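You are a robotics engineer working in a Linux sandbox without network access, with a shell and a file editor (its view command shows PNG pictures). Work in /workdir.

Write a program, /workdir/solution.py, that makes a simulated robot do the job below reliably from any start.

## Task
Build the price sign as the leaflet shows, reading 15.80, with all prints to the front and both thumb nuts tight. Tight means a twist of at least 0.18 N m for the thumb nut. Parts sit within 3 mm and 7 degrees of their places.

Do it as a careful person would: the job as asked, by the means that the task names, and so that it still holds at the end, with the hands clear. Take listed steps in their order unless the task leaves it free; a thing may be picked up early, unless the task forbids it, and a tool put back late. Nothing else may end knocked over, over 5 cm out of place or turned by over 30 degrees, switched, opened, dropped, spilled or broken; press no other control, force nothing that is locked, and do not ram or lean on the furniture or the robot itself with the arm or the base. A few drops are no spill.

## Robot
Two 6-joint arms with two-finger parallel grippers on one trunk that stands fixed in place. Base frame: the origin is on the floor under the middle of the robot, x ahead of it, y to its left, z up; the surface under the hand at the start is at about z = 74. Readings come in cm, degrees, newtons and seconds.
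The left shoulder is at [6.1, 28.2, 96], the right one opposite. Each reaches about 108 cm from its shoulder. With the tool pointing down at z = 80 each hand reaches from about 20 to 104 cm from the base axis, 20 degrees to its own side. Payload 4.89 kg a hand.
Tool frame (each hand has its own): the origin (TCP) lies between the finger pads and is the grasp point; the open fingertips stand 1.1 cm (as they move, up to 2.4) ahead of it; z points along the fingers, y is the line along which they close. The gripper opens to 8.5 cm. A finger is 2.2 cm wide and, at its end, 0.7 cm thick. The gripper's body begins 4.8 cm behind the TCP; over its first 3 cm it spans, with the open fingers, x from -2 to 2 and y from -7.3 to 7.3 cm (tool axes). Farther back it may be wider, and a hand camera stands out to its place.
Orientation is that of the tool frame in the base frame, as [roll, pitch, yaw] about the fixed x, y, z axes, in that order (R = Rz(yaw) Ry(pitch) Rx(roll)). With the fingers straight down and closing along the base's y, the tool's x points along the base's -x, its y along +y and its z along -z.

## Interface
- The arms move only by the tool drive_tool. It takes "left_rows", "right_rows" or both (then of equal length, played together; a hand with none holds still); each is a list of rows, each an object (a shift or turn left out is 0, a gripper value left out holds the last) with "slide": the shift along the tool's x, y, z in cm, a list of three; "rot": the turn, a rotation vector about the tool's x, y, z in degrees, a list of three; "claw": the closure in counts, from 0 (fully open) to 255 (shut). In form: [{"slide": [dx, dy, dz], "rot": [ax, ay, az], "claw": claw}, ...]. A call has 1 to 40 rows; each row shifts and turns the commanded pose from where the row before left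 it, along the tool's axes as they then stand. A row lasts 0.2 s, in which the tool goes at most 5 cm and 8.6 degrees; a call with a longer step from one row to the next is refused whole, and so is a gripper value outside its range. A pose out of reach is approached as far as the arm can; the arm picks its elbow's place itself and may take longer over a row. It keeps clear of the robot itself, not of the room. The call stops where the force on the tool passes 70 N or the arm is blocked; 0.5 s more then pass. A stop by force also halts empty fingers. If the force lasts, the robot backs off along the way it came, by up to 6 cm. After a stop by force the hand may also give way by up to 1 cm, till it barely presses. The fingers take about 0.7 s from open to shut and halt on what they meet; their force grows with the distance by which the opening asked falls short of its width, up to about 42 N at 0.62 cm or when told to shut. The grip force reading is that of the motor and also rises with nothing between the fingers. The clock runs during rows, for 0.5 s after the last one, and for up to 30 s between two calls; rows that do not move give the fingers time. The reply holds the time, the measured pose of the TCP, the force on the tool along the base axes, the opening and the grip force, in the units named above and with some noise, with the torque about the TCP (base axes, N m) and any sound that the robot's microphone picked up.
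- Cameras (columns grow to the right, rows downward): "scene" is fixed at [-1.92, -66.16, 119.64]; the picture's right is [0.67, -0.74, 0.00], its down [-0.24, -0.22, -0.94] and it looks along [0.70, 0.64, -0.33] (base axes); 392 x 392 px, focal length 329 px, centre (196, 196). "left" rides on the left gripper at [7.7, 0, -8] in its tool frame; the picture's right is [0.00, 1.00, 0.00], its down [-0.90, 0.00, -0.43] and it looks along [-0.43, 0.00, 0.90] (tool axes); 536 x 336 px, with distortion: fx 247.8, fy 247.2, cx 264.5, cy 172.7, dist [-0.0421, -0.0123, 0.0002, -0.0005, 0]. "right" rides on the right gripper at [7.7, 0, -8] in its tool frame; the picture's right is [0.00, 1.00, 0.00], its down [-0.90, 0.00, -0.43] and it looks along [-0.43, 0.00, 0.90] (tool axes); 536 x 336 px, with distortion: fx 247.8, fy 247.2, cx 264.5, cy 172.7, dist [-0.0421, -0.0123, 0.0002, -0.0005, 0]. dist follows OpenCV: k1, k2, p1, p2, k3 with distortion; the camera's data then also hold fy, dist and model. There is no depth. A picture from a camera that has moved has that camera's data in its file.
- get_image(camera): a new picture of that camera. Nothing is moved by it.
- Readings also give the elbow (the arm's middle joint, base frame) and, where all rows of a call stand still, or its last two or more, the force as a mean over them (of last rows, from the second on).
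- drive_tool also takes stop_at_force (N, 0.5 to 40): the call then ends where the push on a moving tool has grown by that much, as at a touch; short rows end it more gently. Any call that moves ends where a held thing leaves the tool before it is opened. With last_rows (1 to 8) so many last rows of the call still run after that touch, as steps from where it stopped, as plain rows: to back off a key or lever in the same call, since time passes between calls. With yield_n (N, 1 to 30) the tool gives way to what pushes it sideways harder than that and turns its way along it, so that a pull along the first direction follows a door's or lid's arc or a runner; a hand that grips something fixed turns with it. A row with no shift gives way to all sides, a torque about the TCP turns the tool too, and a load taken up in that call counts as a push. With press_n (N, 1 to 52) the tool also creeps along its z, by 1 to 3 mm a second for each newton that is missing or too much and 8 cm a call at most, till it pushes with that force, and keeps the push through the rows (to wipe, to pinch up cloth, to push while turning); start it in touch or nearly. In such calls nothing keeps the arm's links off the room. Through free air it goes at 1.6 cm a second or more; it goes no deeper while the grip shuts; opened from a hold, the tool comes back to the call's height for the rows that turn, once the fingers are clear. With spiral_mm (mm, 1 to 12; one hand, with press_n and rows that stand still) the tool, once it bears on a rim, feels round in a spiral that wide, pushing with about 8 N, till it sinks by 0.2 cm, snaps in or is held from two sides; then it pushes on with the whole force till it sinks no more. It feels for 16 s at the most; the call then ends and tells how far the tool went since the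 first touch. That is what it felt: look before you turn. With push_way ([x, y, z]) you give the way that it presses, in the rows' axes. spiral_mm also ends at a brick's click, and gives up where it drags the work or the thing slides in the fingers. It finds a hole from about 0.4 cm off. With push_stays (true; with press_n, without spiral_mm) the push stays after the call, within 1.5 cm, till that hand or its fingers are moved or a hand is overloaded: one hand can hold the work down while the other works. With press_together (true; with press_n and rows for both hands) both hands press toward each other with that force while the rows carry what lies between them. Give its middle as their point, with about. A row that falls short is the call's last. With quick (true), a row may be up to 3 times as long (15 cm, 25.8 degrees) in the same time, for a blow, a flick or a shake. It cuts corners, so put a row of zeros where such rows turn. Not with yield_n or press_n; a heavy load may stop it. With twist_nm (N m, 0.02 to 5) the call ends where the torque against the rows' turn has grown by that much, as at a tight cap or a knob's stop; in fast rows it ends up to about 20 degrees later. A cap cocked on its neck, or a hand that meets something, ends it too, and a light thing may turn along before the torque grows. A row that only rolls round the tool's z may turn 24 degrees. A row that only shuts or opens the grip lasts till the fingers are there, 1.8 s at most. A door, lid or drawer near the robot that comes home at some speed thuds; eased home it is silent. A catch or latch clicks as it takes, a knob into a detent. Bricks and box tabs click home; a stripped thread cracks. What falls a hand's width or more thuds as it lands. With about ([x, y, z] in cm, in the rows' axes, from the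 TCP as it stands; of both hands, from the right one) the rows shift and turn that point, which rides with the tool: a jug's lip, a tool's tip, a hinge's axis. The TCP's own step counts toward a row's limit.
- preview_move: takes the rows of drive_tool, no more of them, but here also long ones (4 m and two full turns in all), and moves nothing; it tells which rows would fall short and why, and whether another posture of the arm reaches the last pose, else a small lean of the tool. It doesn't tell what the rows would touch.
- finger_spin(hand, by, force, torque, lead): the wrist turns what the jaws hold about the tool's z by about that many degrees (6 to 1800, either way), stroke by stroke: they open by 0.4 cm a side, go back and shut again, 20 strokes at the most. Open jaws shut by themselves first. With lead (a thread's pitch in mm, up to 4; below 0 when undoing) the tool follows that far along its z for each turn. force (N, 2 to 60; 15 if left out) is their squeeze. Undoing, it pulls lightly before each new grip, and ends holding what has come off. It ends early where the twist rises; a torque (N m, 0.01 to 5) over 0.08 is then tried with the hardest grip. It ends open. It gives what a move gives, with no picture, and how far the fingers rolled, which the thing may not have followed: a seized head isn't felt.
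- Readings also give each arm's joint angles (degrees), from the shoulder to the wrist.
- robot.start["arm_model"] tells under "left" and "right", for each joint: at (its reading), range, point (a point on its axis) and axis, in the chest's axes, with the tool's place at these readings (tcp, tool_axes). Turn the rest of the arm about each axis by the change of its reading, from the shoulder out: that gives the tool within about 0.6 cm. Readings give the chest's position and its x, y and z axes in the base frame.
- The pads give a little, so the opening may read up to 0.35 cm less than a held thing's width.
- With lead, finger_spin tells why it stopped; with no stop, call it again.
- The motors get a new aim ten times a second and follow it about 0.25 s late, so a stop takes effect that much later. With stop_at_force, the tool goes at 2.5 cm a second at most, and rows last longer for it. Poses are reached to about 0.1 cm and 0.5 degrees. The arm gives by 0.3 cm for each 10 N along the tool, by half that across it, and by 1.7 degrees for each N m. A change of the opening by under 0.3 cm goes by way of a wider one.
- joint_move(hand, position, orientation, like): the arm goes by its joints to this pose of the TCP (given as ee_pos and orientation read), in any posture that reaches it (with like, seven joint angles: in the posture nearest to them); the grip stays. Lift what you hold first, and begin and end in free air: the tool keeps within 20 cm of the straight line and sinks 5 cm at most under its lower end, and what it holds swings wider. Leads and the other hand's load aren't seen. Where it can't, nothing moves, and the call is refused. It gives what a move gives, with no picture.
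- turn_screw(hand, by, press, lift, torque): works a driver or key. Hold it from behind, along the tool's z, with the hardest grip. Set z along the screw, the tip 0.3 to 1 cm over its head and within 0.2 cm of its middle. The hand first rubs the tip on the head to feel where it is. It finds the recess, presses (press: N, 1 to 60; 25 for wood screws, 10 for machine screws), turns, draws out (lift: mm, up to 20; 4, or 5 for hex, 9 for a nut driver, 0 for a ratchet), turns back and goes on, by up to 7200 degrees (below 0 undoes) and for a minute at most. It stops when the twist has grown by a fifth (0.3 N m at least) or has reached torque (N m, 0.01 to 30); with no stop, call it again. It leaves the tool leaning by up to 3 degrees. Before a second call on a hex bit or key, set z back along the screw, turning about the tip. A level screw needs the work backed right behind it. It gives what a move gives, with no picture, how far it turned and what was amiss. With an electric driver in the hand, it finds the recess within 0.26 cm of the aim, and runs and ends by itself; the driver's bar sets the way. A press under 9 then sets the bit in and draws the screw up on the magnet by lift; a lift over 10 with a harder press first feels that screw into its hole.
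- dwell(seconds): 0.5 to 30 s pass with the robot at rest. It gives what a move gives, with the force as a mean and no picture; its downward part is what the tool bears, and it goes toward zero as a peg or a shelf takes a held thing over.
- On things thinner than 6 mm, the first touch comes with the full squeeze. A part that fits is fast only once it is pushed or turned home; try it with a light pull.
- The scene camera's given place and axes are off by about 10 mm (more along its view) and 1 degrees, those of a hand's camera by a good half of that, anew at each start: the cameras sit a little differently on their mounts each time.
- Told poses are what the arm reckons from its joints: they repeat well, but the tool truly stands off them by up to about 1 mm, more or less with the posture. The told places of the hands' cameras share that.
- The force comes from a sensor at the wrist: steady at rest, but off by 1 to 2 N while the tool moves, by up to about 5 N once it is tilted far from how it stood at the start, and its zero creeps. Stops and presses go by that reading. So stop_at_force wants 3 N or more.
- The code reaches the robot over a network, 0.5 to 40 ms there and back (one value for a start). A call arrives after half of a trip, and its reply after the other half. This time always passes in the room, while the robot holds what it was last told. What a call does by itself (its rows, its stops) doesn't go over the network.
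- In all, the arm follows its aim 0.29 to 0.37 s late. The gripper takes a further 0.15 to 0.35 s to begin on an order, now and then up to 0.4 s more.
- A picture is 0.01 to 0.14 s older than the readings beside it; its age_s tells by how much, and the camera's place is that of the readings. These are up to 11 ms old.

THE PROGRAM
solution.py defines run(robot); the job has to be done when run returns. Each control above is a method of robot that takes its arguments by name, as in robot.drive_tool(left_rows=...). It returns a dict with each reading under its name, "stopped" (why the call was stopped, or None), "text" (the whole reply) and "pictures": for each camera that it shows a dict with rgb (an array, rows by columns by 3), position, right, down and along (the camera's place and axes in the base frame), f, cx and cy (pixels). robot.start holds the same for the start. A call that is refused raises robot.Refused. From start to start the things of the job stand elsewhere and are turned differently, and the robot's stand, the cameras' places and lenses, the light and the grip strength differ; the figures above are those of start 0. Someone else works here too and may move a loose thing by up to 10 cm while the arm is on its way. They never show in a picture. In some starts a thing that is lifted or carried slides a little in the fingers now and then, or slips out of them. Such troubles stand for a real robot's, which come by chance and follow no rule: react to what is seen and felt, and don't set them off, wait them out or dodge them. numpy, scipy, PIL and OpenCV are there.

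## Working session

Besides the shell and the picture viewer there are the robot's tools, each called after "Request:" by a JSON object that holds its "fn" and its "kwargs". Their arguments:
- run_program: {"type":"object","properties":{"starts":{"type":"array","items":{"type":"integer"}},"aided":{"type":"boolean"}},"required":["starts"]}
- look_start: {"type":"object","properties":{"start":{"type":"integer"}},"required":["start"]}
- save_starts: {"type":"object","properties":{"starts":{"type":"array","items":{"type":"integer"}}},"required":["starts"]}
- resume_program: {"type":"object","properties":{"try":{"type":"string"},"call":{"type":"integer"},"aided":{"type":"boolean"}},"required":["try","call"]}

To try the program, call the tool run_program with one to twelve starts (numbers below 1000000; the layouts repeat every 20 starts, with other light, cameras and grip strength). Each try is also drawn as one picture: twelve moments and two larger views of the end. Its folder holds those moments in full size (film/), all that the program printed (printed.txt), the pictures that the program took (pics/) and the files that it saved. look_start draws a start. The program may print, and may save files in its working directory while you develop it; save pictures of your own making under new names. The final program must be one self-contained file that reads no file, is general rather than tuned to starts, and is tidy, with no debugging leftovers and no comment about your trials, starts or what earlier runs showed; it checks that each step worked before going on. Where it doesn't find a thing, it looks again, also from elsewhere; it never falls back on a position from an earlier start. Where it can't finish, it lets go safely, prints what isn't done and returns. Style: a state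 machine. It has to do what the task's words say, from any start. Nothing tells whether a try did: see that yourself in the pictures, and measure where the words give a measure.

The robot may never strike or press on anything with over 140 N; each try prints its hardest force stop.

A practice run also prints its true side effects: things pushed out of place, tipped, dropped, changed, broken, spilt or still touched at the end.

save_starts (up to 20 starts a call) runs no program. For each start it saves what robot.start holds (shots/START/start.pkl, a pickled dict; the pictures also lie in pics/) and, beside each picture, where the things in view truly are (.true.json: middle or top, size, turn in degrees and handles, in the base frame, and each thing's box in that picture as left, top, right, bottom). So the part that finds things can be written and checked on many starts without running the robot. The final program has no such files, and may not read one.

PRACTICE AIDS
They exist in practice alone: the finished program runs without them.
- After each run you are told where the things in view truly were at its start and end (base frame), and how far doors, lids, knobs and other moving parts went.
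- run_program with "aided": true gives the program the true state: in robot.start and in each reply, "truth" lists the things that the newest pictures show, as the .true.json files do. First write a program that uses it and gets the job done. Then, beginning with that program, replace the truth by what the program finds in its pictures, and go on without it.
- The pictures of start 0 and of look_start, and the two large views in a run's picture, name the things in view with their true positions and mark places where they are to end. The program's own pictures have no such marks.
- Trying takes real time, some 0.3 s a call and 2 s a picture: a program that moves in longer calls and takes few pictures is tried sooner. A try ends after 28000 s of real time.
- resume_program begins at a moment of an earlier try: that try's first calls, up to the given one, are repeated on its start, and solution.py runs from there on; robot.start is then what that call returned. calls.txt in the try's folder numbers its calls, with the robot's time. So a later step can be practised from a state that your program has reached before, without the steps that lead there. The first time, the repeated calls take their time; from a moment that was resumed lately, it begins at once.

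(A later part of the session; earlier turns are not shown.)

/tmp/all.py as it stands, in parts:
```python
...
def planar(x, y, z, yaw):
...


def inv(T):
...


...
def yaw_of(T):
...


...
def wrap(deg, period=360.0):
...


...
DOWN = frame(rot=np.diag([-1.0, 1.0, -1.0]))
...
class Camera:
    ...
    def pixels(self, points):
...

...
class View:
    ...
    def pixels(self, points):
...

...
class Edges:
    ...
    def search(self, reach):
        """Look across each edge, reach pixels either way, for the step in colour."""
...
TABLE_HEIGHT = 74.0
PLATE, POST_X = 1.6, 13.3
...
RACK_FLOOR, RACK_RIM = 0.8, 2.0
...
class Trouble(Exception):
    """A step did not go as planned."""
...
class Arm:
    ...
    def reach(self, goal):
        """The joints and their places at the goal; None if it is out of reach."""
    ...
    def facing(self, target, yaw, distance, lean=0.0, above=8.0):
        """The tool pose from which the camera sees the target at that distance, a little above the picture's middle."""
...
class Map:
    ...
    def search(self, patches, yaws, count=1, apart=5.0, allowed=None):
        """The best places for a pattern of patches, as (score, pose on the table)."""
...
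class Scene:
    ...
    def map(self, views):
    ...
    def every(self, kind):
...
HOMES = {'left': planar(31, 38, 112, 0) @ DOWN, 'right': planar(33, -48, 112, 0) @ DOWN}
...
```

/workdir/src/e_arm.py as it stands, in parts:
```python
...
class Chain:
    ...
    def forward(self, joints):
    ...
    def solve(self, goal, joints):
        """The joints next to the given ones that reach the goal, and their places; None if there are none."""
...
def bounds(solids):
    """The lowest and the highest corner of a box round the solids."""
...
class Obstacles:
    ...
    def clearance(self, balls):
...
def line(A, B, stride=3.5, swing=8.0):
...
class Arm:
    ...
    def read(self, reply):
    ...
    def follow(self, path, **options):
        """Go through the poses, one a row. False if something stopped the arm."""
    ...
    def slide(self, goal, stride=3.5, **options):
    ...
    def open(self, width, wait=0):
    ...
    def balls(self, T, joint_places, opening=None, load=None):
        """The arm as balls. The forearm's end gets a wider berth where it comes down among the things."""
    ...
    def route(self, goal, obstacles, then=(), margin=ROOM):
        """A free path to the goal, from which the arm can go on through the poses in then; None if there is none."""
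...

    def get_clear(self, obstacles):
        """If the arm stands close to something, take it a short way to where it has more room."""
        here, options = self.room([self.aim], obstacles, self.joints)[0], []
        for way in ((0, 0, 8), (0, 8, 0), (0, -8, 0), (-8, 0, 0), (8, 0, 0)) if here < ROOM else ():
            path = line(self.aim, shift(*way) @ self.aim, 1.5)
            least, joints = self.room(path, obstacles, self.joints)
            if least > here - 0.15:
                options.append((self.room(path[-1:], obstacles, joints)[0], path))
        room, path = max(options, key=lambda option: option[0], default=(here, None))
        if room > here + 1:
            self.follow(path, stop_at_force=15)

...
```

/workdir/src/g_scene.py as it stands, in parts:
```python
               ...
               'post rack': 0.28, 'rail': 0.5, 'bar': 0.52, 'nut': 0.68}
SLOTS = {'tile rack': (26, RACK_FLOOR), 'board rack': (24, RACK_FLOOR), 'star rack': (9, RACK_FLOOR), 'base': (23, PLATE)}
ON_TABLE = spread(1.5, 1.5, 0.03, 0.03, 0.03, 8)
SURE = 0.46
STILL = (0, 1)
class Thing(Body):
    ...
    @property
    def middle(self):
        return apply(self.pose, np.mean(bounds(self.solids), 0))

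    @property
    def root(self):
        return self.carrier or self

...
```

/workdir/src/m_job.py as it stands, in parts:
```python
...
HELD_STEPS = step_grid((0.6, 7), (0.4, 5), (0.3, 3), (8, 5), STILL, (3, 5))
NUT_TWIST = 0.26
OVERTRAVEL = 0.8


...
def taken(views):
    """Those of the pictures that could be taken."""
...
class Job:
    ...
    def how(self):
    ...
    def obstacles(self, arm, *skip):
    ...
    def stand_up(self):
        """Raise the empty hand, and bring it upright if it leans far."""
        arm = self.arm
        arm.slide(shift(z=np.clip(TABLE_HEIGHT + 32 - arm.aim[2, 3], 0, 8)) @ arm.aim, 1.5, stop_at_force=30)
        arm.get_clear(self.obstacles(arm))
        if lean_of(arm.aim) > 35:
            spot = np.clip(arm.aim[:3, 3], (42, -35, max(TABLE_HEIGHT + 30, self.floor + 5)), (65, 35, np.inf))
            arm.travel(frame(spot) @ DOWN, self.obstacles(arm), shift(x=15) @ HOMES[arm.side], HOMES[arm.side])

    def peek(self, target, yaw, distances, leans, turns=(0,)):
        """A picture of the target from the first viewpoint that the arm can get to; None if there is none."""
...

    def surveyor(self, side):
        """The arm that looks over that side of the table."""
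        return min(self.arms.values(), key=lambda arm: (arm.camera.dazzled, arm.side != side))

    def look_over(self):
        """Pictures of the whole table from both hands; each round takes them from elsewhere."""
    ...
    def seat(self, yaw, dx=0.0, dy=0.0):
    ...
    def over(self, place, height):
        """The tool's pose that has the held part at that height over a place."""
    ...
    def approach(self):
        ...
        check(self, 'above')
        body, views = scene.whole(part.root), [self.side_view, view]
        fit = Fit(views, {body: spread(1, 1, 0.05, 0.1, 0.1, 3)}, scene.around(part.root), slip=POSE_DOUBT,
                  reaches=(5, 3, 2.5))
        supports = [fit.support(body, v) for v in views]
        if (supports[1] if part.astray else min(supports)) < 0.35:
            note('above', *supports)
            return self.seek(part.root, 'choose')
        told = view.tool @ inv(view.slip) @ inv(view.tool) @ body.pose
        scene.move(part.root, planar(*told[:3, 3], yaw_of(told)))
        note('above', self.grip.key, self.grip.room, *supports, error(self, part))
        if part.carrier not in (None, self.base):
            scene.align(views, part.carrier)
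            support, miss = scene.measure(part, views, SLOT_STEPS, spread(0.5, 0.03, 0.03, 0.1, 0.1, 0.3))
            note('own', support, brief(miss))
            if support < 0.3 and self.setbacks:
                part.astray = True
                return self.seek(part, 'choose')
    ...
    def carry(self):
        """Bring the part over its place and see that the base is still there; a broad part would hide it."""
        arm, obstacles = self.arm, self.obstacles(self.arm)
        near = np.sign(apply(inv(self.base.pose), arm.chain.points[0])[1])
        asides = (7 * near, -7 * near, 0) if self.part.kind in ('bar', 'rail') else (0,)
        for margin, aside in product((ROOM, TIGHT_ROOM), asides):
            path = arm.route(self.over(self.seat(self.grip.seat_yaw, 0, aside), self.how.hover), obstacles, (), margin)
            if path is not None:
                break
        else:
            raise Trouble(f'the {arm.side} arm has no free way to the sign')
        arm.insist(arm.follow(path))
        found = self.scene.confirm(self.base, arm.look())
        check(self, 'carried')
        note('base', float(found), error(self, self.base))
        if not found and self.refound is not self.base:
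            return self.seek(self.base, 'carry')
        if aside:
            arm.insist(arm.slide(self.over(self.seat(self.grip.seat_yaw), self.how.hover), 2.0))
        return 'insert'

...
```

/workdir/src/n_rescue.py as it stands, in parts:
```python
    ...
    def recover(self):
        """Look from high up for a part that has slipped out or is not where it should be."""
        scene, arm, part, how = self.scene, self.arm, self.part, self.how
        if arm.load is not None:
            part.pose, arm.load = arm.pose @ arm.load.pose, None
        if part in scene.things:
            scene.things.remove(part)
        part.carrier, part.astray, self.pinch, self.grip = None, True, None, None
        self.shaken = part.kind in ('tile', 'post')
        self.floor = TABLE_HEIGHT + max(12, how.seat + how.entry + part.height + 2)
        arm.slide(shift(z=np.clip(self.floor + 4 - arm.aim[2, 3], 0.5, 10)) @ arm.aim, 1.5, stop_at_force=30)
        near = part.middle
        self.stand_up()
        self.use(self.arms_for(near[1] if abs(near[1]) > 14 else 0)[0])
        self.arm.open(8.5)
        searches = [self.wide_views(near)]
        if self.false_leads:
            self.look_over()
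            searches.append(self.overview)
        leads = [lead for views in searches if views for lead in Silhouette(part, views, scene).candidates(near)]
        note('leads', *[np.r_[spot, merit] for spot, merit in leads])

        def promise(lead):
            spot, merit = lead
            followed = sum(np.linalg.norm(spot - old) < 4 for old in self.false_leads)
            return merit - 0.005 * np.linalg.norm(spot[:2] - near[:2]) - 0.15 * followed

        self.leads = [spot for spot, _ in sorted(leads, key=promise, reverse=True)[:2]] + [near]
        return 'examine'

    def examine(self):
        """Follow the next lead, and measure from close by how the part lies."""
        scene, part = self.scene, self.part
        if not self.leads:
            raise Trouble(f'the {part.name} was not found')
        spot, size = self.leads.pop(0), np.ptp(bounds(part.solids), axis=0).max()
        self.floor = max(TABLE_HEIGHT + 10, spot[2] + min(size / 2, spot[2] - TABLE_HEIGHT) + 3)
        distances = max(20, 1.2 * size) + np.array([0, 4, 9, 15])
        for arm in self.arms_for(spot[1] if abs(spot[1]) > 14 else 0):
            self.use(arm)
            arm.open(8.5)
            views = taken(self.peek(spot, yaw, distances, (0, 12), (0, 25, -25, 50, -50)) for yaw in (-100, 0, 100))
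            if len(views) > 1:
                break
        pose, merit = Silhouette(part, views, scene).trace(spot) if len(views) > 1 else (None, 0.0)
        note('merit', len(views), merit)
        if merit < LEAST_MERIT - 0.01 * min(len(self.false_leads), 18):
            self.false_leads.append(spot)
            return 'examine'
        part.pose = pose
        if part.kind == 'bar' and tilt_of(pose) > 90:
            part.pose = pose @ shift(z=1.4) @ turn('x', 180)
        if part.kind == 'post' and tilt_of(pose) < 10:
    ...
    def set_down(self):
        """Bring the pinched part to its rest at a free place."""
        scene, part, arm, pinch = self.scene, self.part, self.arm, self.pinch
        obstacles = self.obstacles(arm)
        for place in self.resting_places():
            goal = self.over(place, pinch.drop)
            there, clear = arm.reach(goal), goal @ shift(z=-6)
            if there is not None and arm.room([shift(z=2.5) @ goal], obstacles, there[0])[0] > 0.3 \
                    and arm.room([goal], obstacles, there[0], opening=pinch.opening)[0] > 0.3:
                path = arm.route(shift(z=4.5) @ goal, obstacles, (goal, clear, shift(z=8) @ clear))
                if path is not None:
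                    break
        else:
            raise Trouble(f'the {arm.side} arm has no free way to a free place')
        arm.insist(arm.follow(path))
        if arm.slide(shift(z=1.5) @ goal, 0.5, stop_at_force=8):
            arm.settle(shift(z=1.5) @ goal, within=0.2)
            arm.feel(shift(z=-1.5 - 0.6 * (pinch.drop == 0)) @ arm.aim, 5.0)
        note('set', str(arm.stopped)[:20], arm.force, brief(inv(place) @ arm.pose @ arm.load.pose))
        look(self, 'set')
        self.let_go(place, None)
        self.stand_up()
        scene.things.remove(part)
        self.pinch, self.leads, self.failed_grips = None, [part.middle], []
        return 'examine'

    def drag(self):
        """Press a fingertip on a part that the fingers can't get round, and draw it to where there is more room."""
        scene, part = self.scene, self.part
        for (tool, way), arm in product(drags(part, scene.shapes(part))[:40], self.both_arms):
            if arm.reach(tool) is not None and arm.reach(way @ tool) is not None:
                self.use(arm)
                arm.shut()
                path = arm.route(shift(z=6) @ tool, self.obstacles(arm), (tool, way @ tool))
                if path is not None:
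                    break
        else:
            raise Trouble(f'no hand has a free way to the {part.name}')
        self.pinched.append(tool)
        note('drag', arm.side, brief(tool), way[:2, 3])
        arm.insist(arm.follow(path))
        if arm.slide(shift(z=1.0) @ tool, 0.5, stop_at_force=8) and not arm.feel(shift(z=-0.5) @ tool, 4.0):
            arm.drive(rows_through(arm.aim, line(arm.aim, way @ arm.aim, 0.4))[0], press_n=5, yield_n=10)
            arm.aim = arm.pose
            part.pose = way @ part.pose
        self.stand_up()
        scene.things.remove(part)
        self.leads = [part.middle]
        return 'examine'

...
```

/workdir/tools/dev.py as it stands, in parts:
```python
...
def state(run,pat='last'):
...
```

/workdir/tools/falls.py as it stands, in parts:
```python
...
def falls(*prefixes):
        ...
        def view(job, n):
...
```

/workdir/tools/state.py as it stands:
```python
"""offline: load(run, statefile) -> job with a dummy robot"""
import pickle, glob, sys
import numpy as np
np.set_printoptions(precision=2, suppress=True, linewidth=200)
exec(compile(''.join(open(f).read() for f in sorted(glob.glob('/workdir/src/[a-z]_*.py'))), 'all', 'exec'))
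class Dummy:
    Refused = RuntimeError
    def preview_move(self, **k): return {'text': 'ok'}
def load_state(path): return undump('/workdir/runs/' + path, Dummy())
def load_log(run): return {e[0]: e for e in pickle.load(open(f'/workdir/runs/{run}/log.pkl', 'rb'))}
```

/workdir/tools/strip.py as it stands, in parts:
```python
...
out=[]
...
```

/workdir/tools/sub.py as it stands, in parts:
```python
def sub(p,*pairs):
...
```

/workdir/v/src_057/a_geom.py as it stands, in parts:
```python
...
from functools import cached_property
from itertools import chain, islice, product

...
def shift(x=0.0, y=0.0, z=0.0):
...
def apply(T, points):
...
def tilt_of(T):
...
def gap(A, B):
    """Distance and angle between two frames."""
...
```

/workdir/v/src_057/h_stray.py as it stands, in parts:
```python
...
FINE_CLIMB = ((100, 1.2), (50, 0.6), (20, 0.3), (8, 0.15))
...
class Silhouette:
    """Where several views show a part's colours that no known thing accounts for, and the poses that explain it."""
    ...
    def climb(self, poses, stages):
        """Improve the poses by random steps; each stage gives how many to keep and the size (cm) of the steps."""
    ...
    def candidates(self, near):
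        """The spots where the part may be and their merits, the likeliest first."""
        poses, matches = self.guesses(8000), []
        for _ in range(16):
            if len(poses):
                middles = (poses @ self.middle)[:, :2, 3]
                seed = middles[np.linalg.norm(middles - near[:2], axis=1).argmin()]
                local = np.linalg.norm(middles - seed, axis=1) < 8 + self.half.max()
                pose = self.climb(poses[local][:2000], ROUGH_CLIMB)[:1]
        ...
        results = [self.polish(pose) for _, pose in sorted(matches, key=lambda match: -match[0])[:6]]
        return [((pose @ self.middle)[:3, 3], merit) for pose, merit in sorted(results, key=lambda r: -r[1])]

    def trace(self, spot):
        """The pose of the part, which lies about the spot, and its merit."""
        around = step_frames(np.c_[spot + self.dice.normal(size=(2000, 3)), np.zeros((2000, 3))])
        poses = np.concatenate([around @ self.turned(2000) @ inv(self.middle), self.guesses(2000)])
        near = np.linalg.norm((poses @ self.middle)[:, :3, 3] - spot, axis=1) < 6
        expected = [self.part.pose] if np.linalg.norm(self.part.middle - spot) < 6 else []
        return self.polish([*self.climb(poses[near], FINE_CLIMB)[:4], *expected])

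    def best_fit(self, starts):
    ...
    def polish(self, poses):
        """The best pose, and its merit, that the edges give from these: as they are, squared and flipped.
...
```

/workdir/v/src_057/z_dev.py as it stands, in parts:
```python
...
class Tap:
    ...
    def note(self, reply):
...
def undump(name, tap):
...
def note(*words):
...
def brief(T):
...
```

```bash
cd /workdir && python - <<'E'
exec(open('/workdir/tools/sub.py').read())
sub('src/h_stray.py','"""The spots where the part may be and their merits, the likeliest first."""','"""The poses that the part may have and their merits, the likeliest first."""')
sub('src/h_stray.py',"""        return [((pose @ self.middle)[:3, 3], merit) for pose, merit in sorted(results, key=lambda r: -r[1])]
""","""        return sorted(results, key=lambda result: -result[1])
""")
sub('src/h_stray.py',"""    def trace(self, spot):
        \"\"\"The pose of the part, which lies about the spot, and its merit.\"\"\"
""","""    def trace(self, lead):
        \"\"\"The pose of the part, which lies about where that pose has it, and its merit.\"\"\"
        spot = self.part.middle_at(lead)
""")
sub('src/h_stray.py',"""        expected = [self.part.pose] if np.linalg.norm(self.part.middle - spot) < 6 else []
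        return self.polish([*self.climb(poses[near], FINE_CLIMB)[:4], *expected])
""","""        expected = [self.part.pose] if 0 < np.linalg.norm(self.part.middle - spot) < 6 else []
        return self.polish([*self.climb(poses[near], FINE_CLIMB)[:4], lead, *expected])
""")
sub('src/g_scene.py',"""    def middle(self):
        return apply(self.pose, np.mean(bounds(self.solids), 0))
""","""    def middle(self):
        return self.middle_at(self.pose)

    def middle_at(self, pose):
        return apply(pose, np.mean(bounds(self.solids), 0))
""")
sub('src/g_scene.py',"""SLOTS = {'tile rack': (26, RACK_FLOOR), 'board rack': (24, RACK_FLOOR), 'star rack': (9, RACK_FLOOR), 'base': (23, PLATE)}
""","""SLOTS = {'tile rack': (26, RACK_FLOOR), 'board rack': (24, RACK_FLOOR), 'star rack': (9, RACK_FLOOR),
         'base': (23, PLATE)}
""")
sub('src/n_rescue.py',"note('leads', *[np.r_[spot, merit] for spot, merit in leads])","note('leads', *[np.r_[part.middle_at(pose), merit] for pose, merit in leads])")
sub('src/n_rescue.py',"""            spot, merit = lead
""","""            spot, merit = part.middle_at(lead[0]), lead[1]
""")
sub('src/n_rescue.py',"self.leads = [spot for spot, _ in sorted(leads, key=promise, reverse=True)[:2]] + [near]","self.leads = [pose for pose, _ in sorted(leads, key=promise, reverse=True)[:2]] + [part.pose]")
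sub('src/n_rescue.py',"""        spot, size = self.leads.pop(0), np.ptp(bounds(part.solids), axis=0).max()
        self.floor = max(TABLE_HEIGHT + 10, spot[2] + min(size / 2, spot[2] - TABLE_HEIGHT) + 3)
""","""        lead, size = self.leads.pop(0), np.ptp(bounds(part.solids), axis=0).max()
        spot = part.middle_at(lead)
        height = spot[2] - TABLE_HEIGHT
        self.floor = TABLE_HEIGHT + np.clip(height + min(size / 2, height) + 3, 10, 31)
""")
sub('src/n_rescue.py',".trace(spot) if",".trace(lead) if")
sub('src/n_rescue.py',"self.pinch, self.leads, self.failed_grips = None, [part.middle], []","self.pinch, self.leads, self.failed_grips = None, [part.pose], []")
sub('src/n_rescue.py',"self.leads = [part.middle]","self.leads = [part.pose]")
sub('src/n_rescue.py',"""        arm.slide(shift(z=np.clip(self.floor + 4 - arm.aim[2, 3], 0.5, 10)) @ arm.aim, 1.5, stop_at_force=30)
""","""        arm.draw_up(np.clip(self.floor + 4 - arm.aim[2, 3], 0.5, 10), self.obstacles(arm))
""")
sub('src/m_job.py',"""        arm.slide(shift(z=np.clip(TABLE_HEIGHT + 32 - arm.aim[2, 3], 0, 8)) @ arm.aim, 1.5, stop_at_force=30)
""","""        arm.draw_up(np.clip(TABLE_HEIGHT + 32 - arm.aim[2, 3], 0, 8), self.obstacles(arm))
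""")
sub('src/e_arm.py',"""    def get_clear(self, obstacles):
""","""    def draw_up(self, height, obstacles):
        \"\"\"Raise the empty hand. From the end of its reach on, it rises toward the shoulder, if that way is free.\"\"\"
        top = shift(z=height) @ self.aim
        straight = list(takewhile(lambda T: self.chain.solve(T, self.joints), line(self.aim, top, 1.5)))
        if self.follow(straight, stop_at_force=30) and gap(self.aim, top)[0] > 0.3:
            inward, places = self.chain.points[0, :2] - top[:2, 3], self.chain.forward(self.joints)[1]
            slant = line(self.aim, shift(*(10 * inward / np.linalg.norm(inward))) @ top, 1.5)
            if all(obstacles.clearance(self.balls(T, places)) > 0.3 for T in slant):
                self.follow(slant, stop_at_force=15)

    def get_clear(self, obstacles):
""")
sub('src/a_geom.py',"from itertools import chain, islice, product","from itertools import chain, islice, product, takewhile")
sub('src/m_job.py',"""            path = arm.route(self.over(self.seat(self.grip.seat_yaw, 0, aside), self.how.hover), obstacles, (), margin)
""","""            goal = self.over(self.seat(self.grip.seat_yaw, 0, aside), self.how.hover)
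            path = arm.route(goal, obstacles, margin=margin)
""")
E
cat > tools/t71.py <<'E'
exec(open('/workdir/tools/falls.py').read())
seen=set()
for name,job,wide,close,t in falls(*sys.argv[1:]):
    part=job.part; c=np.array(t['centre']); key=(name[:12],part.name,tuple(np.round(c)))
    lead=job.leads[0]; spot=lead if np.ndim(lead)==1 else part.middle_at(lead)
    if key in seen or len(close)<2 or np.linalg.norm(spot-c)>5 or not wide: continue
    seen.add(key)
    L=Silhouette(part,wide[:2],job.scene).candidates(part.middle)
    lead=min(L,key=lambda l:np.linalg.norm(part.middle_at(l[0])-spot))[0]
    if np.linalg.norm(part.middle_at(lead)-spot)>5: continue
    pose,merit=Silhouette(part,close,job.scene).trace(lead)
    print(f'{name} {part.name:6s} tilt {t["tilt"]:3.0f} close err {np.linalg.norm(part.middle_at(pose)-c):5.2f} m {merit:.2f} tilt {tilt_of(pose):.0f}',flush=True)
E
(timeout 560 python tools/t71.py 059 > /tmp/t71_a.txt 2>&1 &); timeout 560 python tools/t71.py 061 > /tmp/t71_b.txt 2>&1; sleep 30; python - <<'E'
old={l.split()[0]:l for f in 'ab' for l in open(f'/tmp/t70_old_{f}.txt')}
n=0
for f in 'ab':
  for l in open(f'/tmp/t71_{f}.txt'):
    w=l.split(); 
    if w[0] not in old: print(l); continue
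    o=old[w[0]].split(); n+=1
    if abs(float(o[6])-float(w[6]))>0.05 or abs(float(o[8])-float(w[8]))>0.04: print(l.strip(),'  OLD',o[6],o[8])
print(n)
E
```

```text
059_start247:282 8      tilt 180 close err  0.10 m 0.83 tilt 0

061_start259:357 post   tilt  72 close err  0.10 m 0.81 tilt 72   OLD 1.92 0.22
061_start259:844 post   tilt  73 close err  0.19 m 0.85 tilt 73   OLD 3.34 0.28
061_start259:1382 board  tilt  90 close err  0.11 m 0.81 tilt 91   OLD 15.98 0.18
66
```

```bash
cd /workdir && python - <<'E'
import glob,re
rows=[]
for f in sorted(glob.glob('runs/0[3-6]*/notes.txt')):
    lab='';found=None
    for l in open(f):
        if l.startswith('['): lab=l.split(' ',2)[2].strip(); n=l.split(']')[0][1:]
        elif lab=='find nut' and l.strip().startswith('found'): found=l.split()[2]
        elif lab=='approach nut' and l.strip().startswith('above ('):
            m=re.search(r'\) (\S+) (\S+) (\S+) err.*tilt (\S+)',l) or re.search(r'\) (\S+) (\S+) (\S+) err',l)
            if m: rows.append((min(float(m[2]),float(m[3])),float(m[2]),float(m[3]),found,m[4] if m.lastindex>3 else '?',f[5:18],n)); found=None
rows.sort(key=lambda r:r[0])
print(len(rows))
for r in rows[:25]: print(r)
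print([r for r in rows[25:] if r[4] not in ('?','0','0.0') and float(r[4])>5])
E
grep -v "PREVIEW\|trace \[" runs/061_start258/notes.txt | awk '/nut/{p=1} p' | head -120 | cut -c1-190
```

```text
118
(0.38, 0.48, 0.38, '0.5', '90', '061_start258/', '884')
(0.51, 0.62, 0.51, '0.77', '42', '061_start280/', '864')
(0.68, 0.68, 0.68, '0.68', '42', '061_start258/', '585')
(0.71, 0.72, 0.71, '0.73', '42', '061_start258/', '741')
(0.72, 0.72, 0.72, '0.69', '42', '061_start258/', '666')
(0.75, 0.93, 0.75, '0.93', '0', '049_start236/', '666')
(0.76, 0.93, 0.76, '0.94', '0', '049_start235/', '546')
(0.76, 0.83, 0.76, '0.83', '0', '059_start247/', '1202')
(0.79, 0.91, 0.79, '0.91', '0', '038_start215/', '655')
(0.79, 0.92, 0.79, '0.92', '0', '059_start247/', '1176')
(0.79, 0.9, 0.79, '0.9', '0', '059_start247/', '1229')
(0.81, 0.88, 0.81, '0.41', '0', '061_start258/', '954')
(0.82, 0.92, 0.82, '0.92', '0', '032_start162/', '742')
(0.82, 0.93, 0.82, '0.93', '0', '061_start255/', '659')
(0.83, 0.93, 0.83, '0.91', '0', '032_start163/', '481')
(0.84, 0.92, 0.84, '0.92', '0', '038_start217/', '894')
(0.84, 0.92, 0.84, '0.92', '0', '038_start217/', '932')
(0.84, 0.92, 0.84, '0.91', '0', '061_start253/', '624')
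(0.85, 0.93, 0.85, '0.93', '0', '038_start220/', '710')
(0.85, 0.93, 0.85, '0.92', '0', '059_start245/', '656')
(0.85, 0.92, 0.85, '0.93', '0', '059_start248/', '721')
(0.85, 0.93, 0.85, '0.94', '0', '059_start249/', '839')
(0.85, 0.93, 0.85, '0.93', '0', '061_start254/', '868')
(0.85, 0.93, 0.85, None, '0', '061_start256/', '775')
(0.86, 0.86, 0.88, '0.86', '0', '032_start165/', '506')
[]
    found [] leafl 0.25 tile  1.04 tile  0.95 star  0.67 board 0.51 post  0.39 rail 0.88 bar 0.96 nut 1.01 nut 1.01
[50] 59s read 
    misfits 6 0.39 8 0.86
    misfits 0 0.29 8 0.86
    misfits 1 0.31 . 0.85
    misfits . 0.27 None 0.74
    read tile rack 0.91 ['6', '0', '1', '.']
[53] 70s read 
    misfits 8 0.43 0 0.86
    misfits 3 0.3 9 0.86
    misfits 5 0.34 4 0.86
    read tile rack 0.85 ['8', 'unit', '3', '5']
[56] 73s read 
    red 0.06502424
    read star rack 0.94 ['star']
[59] 74s read 
    teal 0.46194503
    read board rack 0.85 ['board']
[64] 81s choose 
[66] 85s find 1
    found left 0.69 err -0.06 -0.00 0.00 yaw 0.0 tilt 0
[69] 88s approach 1
    above ('left', 0, 0, 0) 1.88 0.69 0.89 err -0.08 -0.01 -0.02 yaw 0.1 tilt 0
    own 0.73 [-0.01 -0.    0.01 -0.01 -0.   -0.04]
[73] 92s grasp 1
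    gripped 0.89 34.8 [-0.5  0.4  0.4]
[80] 101s carry 1
    confirm 0.51
    EVENT 83 carry 1 carried: 1 held err -0.03 0.06 -0.45 yaw -0.2 tilt 0 [85.8, 92.8] open 0.89
    base 1.0 err -0.06 -0.04 0.00 yaw -0.3 tilt 0
[83] 104s insert 1
    stopped stopped in row 32 (l [-0.2  0.2  0.2] [ 0.03 -0.02  0.03] [-0.02 -0.01  0.46 -0.1  -0.2  -0.1 ]
[89] 120s verify 1
    verify 0.91 [-0.03  0.01  0.03  0.05  0.17  0.13] [] err 0.03 0.02 0.00 yaw -0.3 tilt 0
[93] 123s choose 
[93] 123s find 5
    found left 0.68 err 0.00 0.00 0.00 yaw -0.3 tilt 0
[96] 126s approach 5
    above ('left', 0, 0, 0) 1.59 0.66 0.88 err -0.04 0.01 -0.01 yaw -0.3 tilt 0
    own 0.76 [ 0.   -0.   -0.   -0.01  0.    0.16]
[100] 130s grasp 5
    gripped 0.89 34.5 [-0.3 -0.1  0.3]
[106] 138s carry 5
    confirm 0.96
    base 1.0 err -0.04 0.01 0.00 yaw -0.2 tilt 0
[109] 142s insert 5
    stopped stopped in row 36 (l [ 0.  -0.1  0.4] [-0.03 -0.06 -0.  ] [-0.02  0.05  0.02  0.2   0.2   0.01]
[115] 158s verify 5
    verify 0.93 [-0.02  0.01 -0.    0.2   0.01 -0.02] [] err -0.01 0.03 0.00 yaw -0.2 tilt 0
[119] 162s choose 
[119] 162s find .
    found left 0.81 err -0.02 -0.06 0.00 yaw 0.2 tilt 0
[122] 164s approach .
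    above ('left', 0, 0, 0) 0.91 0.81 0.94 err -0.08 -0.06 -0.01 yaw 0.2 tilt 0
    own 0.88 [-0.   -0.   -0.   -0.    0.01 -0.01]
[126] 169s grasp .
    gripped 0.81 34.5 [0.1 0.1 0.2]
[132] 177s carry .
    confirm 0.85
    base 1.0 err -0.02 -0.01 0.00 yaw -0.3 tilt 0
[135] 180s insert .
    stopped stopped in row 36 (l [0.1 0.1 0.5] [ 0.   -0.03  0.02] [-0.    0.05  0.03  0.   -0.1   0.12]
[141] 197s verify .
    verify 0.91 [-0.09  0.    0.02  0.17  0.52  0.25] [] err -0.06 -0.02 0.00 yaw -0.3 tilt 0
[145] 201s choose 
[145] 201s find 8
    found left 0.79 err -0.03 -0.04 0.00 yaw -0.4 tilt 0
[148] 206s approach 8
    above ('left', 0, 8, 0) 1.37 0.8 0.81 err -0.04 -0.05 -0.01 yaw -0.4 tilt 0
    own 0.71 [ 0.01 -0.    0.   -0.03 -0.01  0.11]
[152] 211s grasp 8
    gripped 0.93 35.1 [ 0.  -0.4  0.7]
[158] 219s carry 8
    confirm 0.85
    base 1.0 err -0.04 -0.01 0.00 yaw -0.2 tilt 0
[161] 224s insert 8
    stopped stopped in row 37 (l [ 0.3 -0.5  0.8] [-0.   -0.05  0.01] [-0.02 -0.07  0.04  0.1  -0.3  -0.15]
[171] 245s verify 8
    verify 0.94 [-0.09  0.01  0.02  0.4   0.59  0.28] [] err -0.07 -0.04 0.00 yaw -0.2 tilt 0
[175] 248s choose 
[175] 248s find 0
    found left 0.79 err -0.03 -0.06 0.00 yaw 0.1 tilt 0
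[178] 252s approach 0
    above ('left', 0, 0, 0) 1.59 0.79 0.72 err -0.08 -0.06 -0.05 yaw 0.1 tilt 0
    own 0.83 [-0.01 -0.    0.01 -0.02  0.    0.27]
[182] 256s grasp 0
    gripped 0.89 35.4 [-0.8  0.3 -0.1]
[190] 266s carry 0
    confirm 0.95
    EVENT 193 carry 0 carried: 0 held err -0.11 0.02 -0.27 yaw -0.4 tilt 0 [86.0, 93.0] open 0.89
    base 1.0 err -0.05 0.00 0.00 yaw -0.2 tilt 0
[193] 269s insert 0
    stopped stopped in row 34 (l [-0.2 -0.3  0.7] [-0.01 -0.03 -0.01] [ 0.01  0.01  0.26  0.   -0.2   0.16]
[201] 287s verify 0
    verify 0.9 [-0.03  0.03  0.01  0.26  0.37  0.09] [] err -0.04 -0.04 0.00 yaw -0.2 tilt 0
[205] 291s choose 
[205] 291s find unit
    found left 0.9 err -0.00 0.02 0.00 yaw -0.3 tilt 0
[208] 295s approach unit
    above ('left', 0, 0, 0) 1.88 0.91 0.74 err -0.00 0.04 -0.05 yaw -0.3 tilt 0
    own 0.94 [-0.    0.    0.01 -0.01  0.   -0.1 ]
[212] 299s grasp unit
    gripped 0.81 34.6 [-0.1  0.4 -0.4]
[219] 308s carry unit
    confirm 0.96
    base 1.0 err -0.04 0.02 0.00 yaw -0.3 tilt 0
[222] 313s insert unit
    stopped stopped in row 36 (l [0.  0.2 0.4] [-0.01 -0.05 -0.  ] [-0.02 -0.04  0.05 -0.2   0.1   0.09]
[229] 331s verify unit
    verify 0.96 [-0.01  0.01 -0.    0.53  0.2   0.09] [] err -0.01 0.00 0.00 yaw -0.3 tilt 0
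[233] 335s choose 
[233] 335s inspect 
    inspect 1 0.92 [-0.07  0.   -0.03 -0.5   0.99  0.28] err 0.06 0.08 0.00 yaw -0.3 tilt 0
    inspect 5 0.88 [-0.06 -0.01  0.01 -0.06  0.34 -0.29] err -0.01 0.05 0.00 yaw -0.3 tilt 0
    inspect . 0.79 [-0.03  0.02 -0.02 -0.18 -0.54  0.01] err -0.09 0.02 0.00 yaw -0.3 tilt 0
    inspect 8 0.85 [-0.01  0.02  0.02  0.53 -0.19  0.01] err -0.06 -0.01 0.00 yaw -0.3 tilt 0
    inspect 0 0.88 [-0.03 -0.    0.03 -0.05  0.45  0.14] err -0.03 -0.03 0.00 yaw -0.3 tilt 0
    inspect unit 0.94 [-0.01 -0.01 -0.02  0.13  0.09  0.43] err -0.01 0.00 0.00 yaw -0.3 tilt 0
[239] 339s choose 
[241] 343s find post
```

```bash
cd /workdir && python - <<'E'
exec(open('/workdir/tools/sub.py').read())
sub('src/m_job.py',"""        told = view.tool @ inv(view.slip) @ inv(view.tool) @ body.pose
""","""        if part.kind == 'nut' and part.carrier is None and not part.astray and supports[0] < UPRIGHT_NUT:
            part.astray = True
            raise Trouble('the nut does not seem to stand upright')
        told = view.tool @ inv(view.slip) @ inv(view.tool) @ body.pose
""")
sub('src/m_job.py',"NUT_TWIST = 0.26\n","NUT_TWIST = 0.26\nUPRIGHT_NUT = 0.77\n")
E
cat > /tmp/a.py <<'E'
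exec(open('/workdir/tools/falls.py').read())
for name,job,wide,close,t in falls('061_start280'):
    if name.endswith(':1079'):
        print(t['centre'], job.part.middle, brief(job.base.pose), len(wide), job.scene.back_edge,[(x.name,brief(x.pose)[:2]) for x in job.scene.every('leaflet')])
        ims=[]
        for v in wide:
            im=np.clip(v.rgb,0,255).astype(np.uint8)[...,::-1].copy()
            p=v.pixels(np.array(t['centre'])); cv2.circle(im,tuple(map(int,p)),20,(0,255,0),1); ims.append(im); print(v.pose[:3,3],v.pose[:3,2])
        ims=ims[:6]
        cv2.imwrite('/tmp/m.png',np.vstack([np.hstack(ims[k:k+2]) for k in (0,2,4)]))
        break
E
python /tmp/a.py
```

```text
[73.3, 5.3, 79.7] [ 72.5    1.19 102.32] [ 70.69  -1.73  74.     0.     0.   -87.36] 7 112.38106805226326 [('leaflet', array([91.38, -3.31]))]
[ 56.09  -5.59 114.86] [ 0.44 -0.07 -0.9 ]
[ 34.1   31.38 118.78] [ 0.22 -0.08 -0.97]
[ 61.32  32.12 117.3 ] [ 0.41 -0.15 -0.9 ]
[ 47.16   8.39 118.88] [ 0.23 -0.08 -0.97]
[ 34.56 -31.52 119.14] [ 0.23 -0.08 -0.97]
[ 61.63 -28.69 117.77] [ 0.42 -0.15 -0.9 ]
[ 60.54  -3.71 117.76] [ 0.42 -0.15 -0.9 ]
```

View /tmp/m.png

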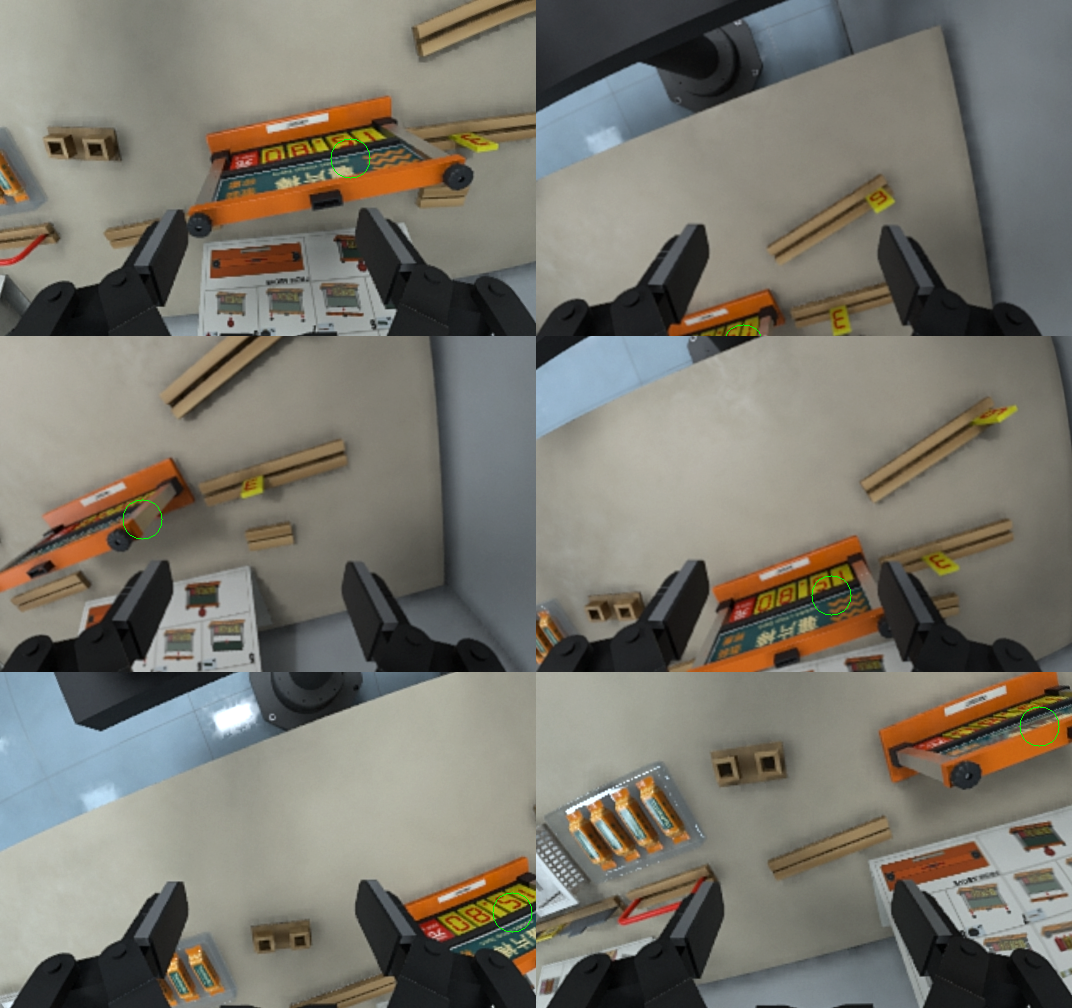

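```bash
cd /workdir && cat > tools/t72.py <<'E'
exec(open('/workdir/tools/state.py').read())
import os,time
NOTES=open('/dev/null','w')
done=set()
for run in sorted(glob.glob('/workdir/runs/0[3-6]*'),reverse=True):
    n=int(run.split('start')[1])
    fs=sorted(glob.glob(run+'/state_carry_*.pkl'),key=lambda f:int(f.split('_')[-1][:-4]))
    if n%20 in done or not fs: continue
    try: job=undump(fs[-1],Dummy())
    except Exception as e: continue
    if job.part.kind!='star': continue
    done.add(n%20); out=[]
    job.arm.load=None
    behind = max((apply(job.base.pose, (0, y, 0)) for y in (-8, 8)), key=lambda spot: spot[0])
    yaw = wrap(yaw_of(job.base.pose) + 90, 180)
    for floor in (105,100):
      job.floor=floor
      for side,arm in job.arms.items():
        arm.aim=arm.pose=planar(56,10*np.sign(HOMES[side][1,3]),110,0)@DOWN; arm.joints=arm.reach(arm.aim)[0]; arm.opening=8.5
        ob=job.obstacles(arm)
        for more in (-100,100):
            got='-'
            for d,lean,t in product((38,43,34,49),(0,-12,12),(0,20,-20)):
                T=arm.facing(behind,yaw+more+t,d,lean)
                if arm.route(T,ob) is not None:
                    eye=apply(inv(job.base.pose),(T@arm.camera.mount)[:3,3]); s=np.sign(apply(inv(job.base.pose),behind)[1])
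                    got=f'{d},{lean},{t}:{eye[1]*s:.0f}'; break
            out.append(f'{got:14s}')
      out.append('|')
    print(n%20,np.round(behind[:2]),round(yaw),*out,flush=True)
E
time timeout 570 python tools/t72.py
```

```text
0 [79. -1.] 3 43,0,0:10      43,12,0:9      43,12,0:9      43,0,0:10      | 38,0,0:10      38,0,-20:6     38,0,20:6      38,0,0:10      |
18 [64. -0.] -6 43,0,0:10      43,0,0:10      43,0,0:10      43,0,0:11      | 38,0,0:10      38,0,0:10      38,0,0:10      38,0,0:10      |
17 [48. 13.] 87 43,0,0:10      43,0,0:11      43,0,0:10      43,0,0:10      | 38,0,0:10      38,0,0:10      38,0,0:10      38,0,0:10      |
16 [71.  4.] -2 43,0,0:10      43,0,0:10      43,0,0:10      43,0,0:10      | 38,0,0:10      38,0,0:10      38,0,0:10      38,0,0:10      |
15 [65.  9.] 10 43,0,0:10      43,0,0:10      43,0,0:10      43,0,0:10      | 38,0,0:10      38,0,0:10      38,0,0:10      38,0,0:10      |
14 [75. -0.] 0 43,0,0:10      43,0,0:10      43,0,20:6      43,0,0:10      | 38,0,0:10      38,0,0:10      38,0,0:10      38,0,0:10      |
13 [73. -5.] -7 43,0,0:11      43,0,-20:5     43,0,0:10      43,0,0:10      | 38,0,0:10      38,0,0:10      38,0,0:10      38,0,0:10      |
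12 [56.  1.] 5 43,0,0:11      43,0,0:10      43,0,0:10      43,0,0:11      | 38,0,0:10      38,0,0:10      38,0,0:10      38,0,0:10      |
11 [79. -3.] 2 43,0,0:10      43,12,0:9      43,0,20:6      43,0,0:10      | 38,0,0:10      38,12,0:8      38,0,0:10      38,0,0:10      |
9 [70. -4.] 4 43,0,0:10      43,0,0:11      43,0,0:11      43,0,0:10      | 38,0,0:10      38,0,0:10      38,0,0:10      38,0,0:10      |
8 [73. -0.] -1 43,0,0:10      43,0,0:10      43,0,0:10      43,0,0:10      | 38,0,0:10      38,0,0:10      38,0,0:10      38,0,0:10      |
7 [69.  7.] 1 43,0,0:10      43,0,0:10      43,12,0:9      43,0,0:10      | 38,0,0:10      38,0,0:10      38,0,0:10      38,0,0:10      |
6 [71.  5.] 9 43,0,0:10      43,0,0:10      43,0,0:10      43,0,0:10      | 38,0,0:10      38,0,0:10      38,0,0:10      38,0,0:10      |
5 [75. -0.] 7 43,0,0:10      43,12,0:9      43,0,20:6      43,0,0:10      | 38,0,0:10      38,0,0:10      38,0,0:10      38,0,0:10      |
4 [54. -7.] 20 43,0,0:10      43,0,0:11      43,0,0:10      43,0,0:10      | 38,0,0:10      38,0,0:10      38,0,0:10      38,0,0:10      |
3 [68.  0.] -1 43,0,0:10      43,0,0:10      43,0,0:10      43,0,0:10      | 38,0,0:10      38,0,0:10      38,0,0:10      38,0,0:10      |
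1 [72. -4.] -2 43,0,0:10      43,0,-20:6     43,0,0:10      43,0,0:10      | 38,0,0:10      38,0,0:10      38,0,0:10      38,0,0:10      |
19 [68.  1.] 2 43,0,0:10      43,0,0:10      43,0,0:10      43,0,0:10      | 38,0,0:10      38,0,0:10      38,0,0:10      38,0,0:10      |
10 [72. -1.] 0 43,0,0:10      43,0,0:11      43,0,0:10      43,0,0:10      | 38,0,0:10      38,0,0:10      38,0,0:10      38,0,0:10      |
2 [67. -1.] -7 43,0,0:10      43,0,0:11      43,0,0:10      43,0,0:10      | 38,0,0:10      38,0,0:10      38,0,0:10      38,0,0:10      |
real	0m8.641s
user	0m8.514s
sys	0m0.117s
```

```bash
cd /workdir && python - <<'E'
exec(open('/workdir/tools/sub.py').read())
sub('src/m_job.py',"""    def surveyor(self, side):
""","""    def back_views(self):
        \"\"\"Pictures of what the sign hides from the robot's side.\"\"\"
        behind = max((apply(self.base.pose, (0, y, 0)) for y in (-8, 8)), key=lambda spot: spot[0])
        yaw = wrap(yaw_of(self.base.pose) + 90, 180)
        return taken(self.peek(behind, yaw + more, (38, 43, 49), (0, 12), (0, 20, -20)) for more in (-100, 100))

    def surveyor(self, side):
""")
sub('src/n_rescue.py',"""        if self.false_leads:
            self.look_over()
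""","""        if self.false_leads:
            searches.append(self.back_views())
            self.look_over()
""")
E
grep -n "def star_solids" -A12 src/d_parts.py; cat src/k_pinch.py; ls runs/061_start280 | grep choose | sed 's/state_choose_//;s/.pkl//' | sort -n | tr '\n' ' '; cat build.sh
```

```text
62:def star_solids():
63-    return [box('red', both(2.37), both(0.38), (0, 3)), box('unknown', both(4.4), (-0.2, -0.18), (4, 6.4))] + \
64-           [box('red', both(5.03), both(0.38), both(5.03), shift(z=5.2) @ turn('y', 45 + 30 * k)) for k in range(3)]
65-
66-
67-def rack_solids(length, slot):
68-    return [box('wood', both(length - 0.05), (s * slot / 2, s * 2.2), (0.6, 1.95)) for s in (-1, 1)] + \
69-           [box('unknown', both(length - 0.1), both(4.3), (0, 0.6))]
70-
71-
72-def post_holder_solids():
73-    return [box('wood', both(11.97), both(5.98), (0, 0.74))] + \
74-           [box('wood', both(3.7, x), both(3.7), (0.74, 2.97)) for x in (-3.5, 3.5)]


# ---------------------------------------------------------------- taking up a part as it lies
# A part is righted in steps, from one rest on the table to the next. A rest is given as a turn from upright;
# from the slanting ones the part tips on by itself.

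RESTS = {'tile': (('y', 90), ('x', 90)), 'post': (('x', 90), ('y', 90)), 'nut': (('x', 58), ('x', 90), ('x', 180)),
         'bar': (('x', 46), ('x', 90)), 'rail': (('x', 45), ('x', 90), ('x', 135))}
PINCH_DEPTHS = np.r_[-6, -4.5, -3, -2, -1.5, np.arange(-1, 0.8, 0.07), 0.9, 1.2, 1.6]
PINCH_GAP = 0.9
MOST_LEAN = 63


def finger_balls(opening):
    """The hand as balls, with the very corners of its fingers."""
    tip, y = finger_tip(opening), opening / 2
    corners = [(x, y + out, tip, 0) for x in (-1.1, 0, 1.1) for out in (0, 0.7)]
    corners += [(x, y + 1.35, tip - 0.85, 0) for x in (-0.7, 0.7)]
    return np.vstack([hand_balls(opening), corners, np.multiply(corners, (1, -1, 1, 1))])


def lowest_point(solids, pose):
    """The height of the lowest point of a part."""
    heights = []
    for s in solids:
        T = pose @ s.pose
        across = np.hypot(*T[2, :2]) * s.half[0] if s.is_round else np.abs(T[2, :2]) @ s.half[:2]
        heights.append(T[2, 3] - across - abs(T[2, 2]) * s.half[2])
    return min(heights)


def pinch_boxes(part):
    """The boxes across which a part can be pinched, each with the axis along which the fingers close."""
    body = part.solids[0]
    if part.kind == 'nut':
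        up = inv(part.pose)[:3, 2]
        first = np.degrees(np.arctan2(up[1], up[0])) + 90
        return [(Solid('black', body.pose @ turn('z', first + more), (1.28, 0.2, 0.46)), 0)
                for more in (range(0, 180, 30) if abs(up[2]) > 0.95 else (0,))]
    boxes = [(body, k) for k in range(3) if body.half[k] < 3.7 and (k < 2 or part.kind not in ('star', 'post'))]
    if part.kind == 'star':
        boxes += [(Solid('red', shift(z=5.2) @ turn('y', angle), (3.43, 0.19, 0.95)), 0) for angle in (-15, 15)]
        boxes += [(Solid('red', shift(z=5.2), (2.4, 0.19, 3.0)), 1)]
    return boxes


def rests(part, solid):
    """The poses on the table that are no farther from upright than the part is now."""
    turns = [frame(rot=part.pose[:3, :3])]
    if part.kind in RESTS:
        turns = [turn(axis, sign * angle) @ frame(rot=solid.pose[:3, :3].T) for axis, angle in RESTS[part.kind]
                 for sign in (-1, 1) if angle < max(90, tilt_of(part.pose)) + 20] + [np.eye(4)]
    return [shift(z=TABLE_HEIGHT - lowest_point(part.solids, T)) @ T for T in turns]


class Pinch:
    """A way to take a part as it lies: the tool's pose in the part's frame, the width between the fingers, and
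    the rest to which it can be brought. It is let go short of that by drop, where the hand can't go lower."""

    def __init__(self, hold, width, rest, drop, merit):
        self.hold, self.width, self.rest, self.drop, self.merit = hold, width, rest, drop, merit
        self.opening = min(width + PINCH_GAP, 8.5)


def approaches(part, solid, k):
    """Poses of the tool that close along the box's axis k, with the fingertips at a spot of its side."""
    T = part.pose @ solid.pose
    across = T[:3, k]
    if abs(across[2]) > 0.75:
        return
    down = (across * across[2] - (0, 0, 1)) / np.hypot(*across[:2])
    level = frame(rot=np.column_stack([np.cross(across, down), across, down]))
    long, short = sorted({0, 1, 2} - {k}, key=lambda n: -solid.half[n])
    span = max(0.0, solid.half[long] - 1.1)
    ledge = max(0.0, solid.half[short] - 2.0) * np.sign(T[2, short]) * T[:3, short]
    spots = [offset * T[:3, long] for offset in np.linspace(-span, span, 1 + 2 * min(4, int(span + 0.5)))]
    if part.kind == 'nut':
        spots = [offset * level[:3, 0] for offset in (-0.9, -0.45, 0, 0.45, 0.9)]
    for spot, flip, pitch in product(spots, (0, 180), range(-60, 61, 15)):
        yield frame(T[:3, 3] + ledge + spot) @ level @ turn('z', flip) @ turn('y', pitch) @ \
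            shift(z=-finger_tip(2 * solid.half[k]))


def pinches(part, others):
    """The ways in which the fingers can get round the part between the other things, best first."""
    near = [b for b in pieces(others) if Obstacles([b], 0).clearance(body_balls(part)) < 22]
    things, table = Obstacles(near, TABLE_HEIGHT), Obstacles([], TABLE_HEIGHT)
    centre, found = np.mean(bounds(part.solids), 0), []
    for solid, k in pinch_boxes(part):
        with_part = Obstacles(near + pieces([Body([solid], part.pose) if part.kind == 'nut' else part]), TABLE_HEIGHT)
        width, goals = 2 * solid.half[k], rests(part, solid)
        ticks = [np.arange(0.05 - h, h, 0.1) if n != k else [0] for n, h in enumerate(solid.half)]
        side = apply(solid.pose, np.stack(np.meshgrid(*ticks), -1).reshape(-1, 3))
        shut, wide = finger_balls(width), finger_balls(min(width + PINCH_GAP, 8.5))
        for tool in approaches(part, solid, k):
            tools = tool @ step_frames(np.outer(PINCH_DEPTHS, np.eye(6)[2]))
            rooms = np.minimum.accumulate(with_part.clearances(tools, wide))
            free = np.cumprod((rooms > 0.08) & (things.clearances(tools, shut) > 0.04)).sum()
            holds = inv(part.pose) @ tools[:free]
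            for rest in goals if free and lean_of(tool) < MOST_LEAN else ():
                drops = np.maximum(0.12 - table.clearances(rest @ holds, np.vstack([shut, wide])), 0)
                may_fall = part.kind not in RESTS or 100 < tilt_of(rest) < 170
                usable = np.flatnonzero(drops <= (2.5 if may_fall else 0.3 * (tilt_of(rest) > 80)))
                if lean_of(rest @ holds[0]) > MOST_LEAN or not len(usable):
                    continue
                n = usable[-1]
                x, _, z = apply(inv(holds[n]), side).T
                touching = side[(np.abs(x) < 1.1) & (np.abs(z - finger_tip(width) + 1.85) < 1.85)]
                if len(touching) > 15:
                    firmness = min(len(touching), 80) / 80 - 0.04 * np.linalg.norm(touching.mean(0) - centre)
                    strain = 0.004 * (lean_of(tool) + lean_of(rest @ holds[n])) + 0.2 * drops[n] + 0.03 * width
                    merit = firmness + min(rooms[n], 0.3) - strain - tilt_of(rest) / 45
                    found.append(Pinch(holds[n], width, rest, drops[n], merit))
    return sorted(found, key=lambda pinch: -pinch.merit)


def sequels(part, rest):
    """The best pinches that the part would offer at that rest, with nothing round it."""
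    lying = copy(part)
    lying.pose = rest
    found = pinches(lying, [])
    return [pinch for pinch in found[:12] if pinch.merit > found[0].merit - 0.3]


def leaves_room(part, pinch):
    """Whether a second hand could take the part by its top while it is pinched."""
    hand = Obstacles(pieces([Body(hand_solids(pinch.opening), pinch.hold)]), -99)
    tools = np.array([planar(0, 0, part.height, yaw) @ DOWN for yaw in (0, 180)])
    return hand.clearances(tools, hand_balls(2.0)).max() > 0.5


def drags(part, others):
    """The poses in which shut fingers can press on the part, each with a shift that gives it more room; best first."""
    points, areas, _ = skin(part.solids, 260)
    level = areas @ part.pose[2, :3] > 0.6 * np.linalg.norm(areas, axis=1)
    points, balls, found = apply(part.pose, points), finger_balls(0.0), []
    spots = sorted(points[level], key=lambda spot: np.linalg.norm(spot - part.middle))
    for angle, length in product(np.radians(range(0, 360, 30)), (6, 12)):
        ways = step_frames(np.outer(np.linspace(0, length, 9), [np.cos(angle), np.sin(angle), 0, 0, 0, 0]))
        rooms = others.distances(points + (0, 0, 0.3) + ways[1:, None, :3, 3])
        outward = np.linalg.norm(apply(ways[-1], part.middle)[:2] - (55, 0))
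        gain = np.minimum(rooms[-1], 3).mean() + 5 * min(rooms.min(), 0) - 0.01 * (outward + length)
        for spot, yaw in product(spots[::max(1, len(spots) // 8)], range(0, 360, 45)):
            tool = planar(*spot, yaw) @ DOWN @ shift(z=-finger_tip(0.0))
            room = others.clearances(ways @ tool, balls).min()
            if room > 0.05:
                merit = gain + min(room, 0.3) - 0.1 * np.linalg.norm(spot - part.middle) - 0.001 * abs(wrap(yaw))
                found.append((merit, tool, ways[-1]))
    return [option[1:] for option in sorted(found, key=lambda option: -option[0])]
64 92 185 191 221 247 273 304 310 405 411 440 513 579 682 697 703 709 734 830 861 989 1051 1111 1171 1231 1287 1336 1344 1355 1507 1716 1926 2165 #!/bin/bash
# build.sh [resume-state] [stop-expression] [extra file]
cd /workdir
{ cat src/[a-w]_*.py; cat src/z_dev.py; [ -n "$3" ] && cat $3
echo "RESUME = '$1'"; echo "STOP = lambda job: ${2:-False}"; echo "DUMP = ('choose', 'carry', 'insert', 'recover', 'verify', 'tighten', 'put_back', 'search', 'inventory', 'grasp', 'rescue', 'examine', 'set_down', 'hand_over', 'drag', 'offer', 'part_hands')"; } > solution.py
python tools/lint2.py solution.py | grep UNDEF; python -c "import ast;ast.parse(open('solution.py').read())"
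```

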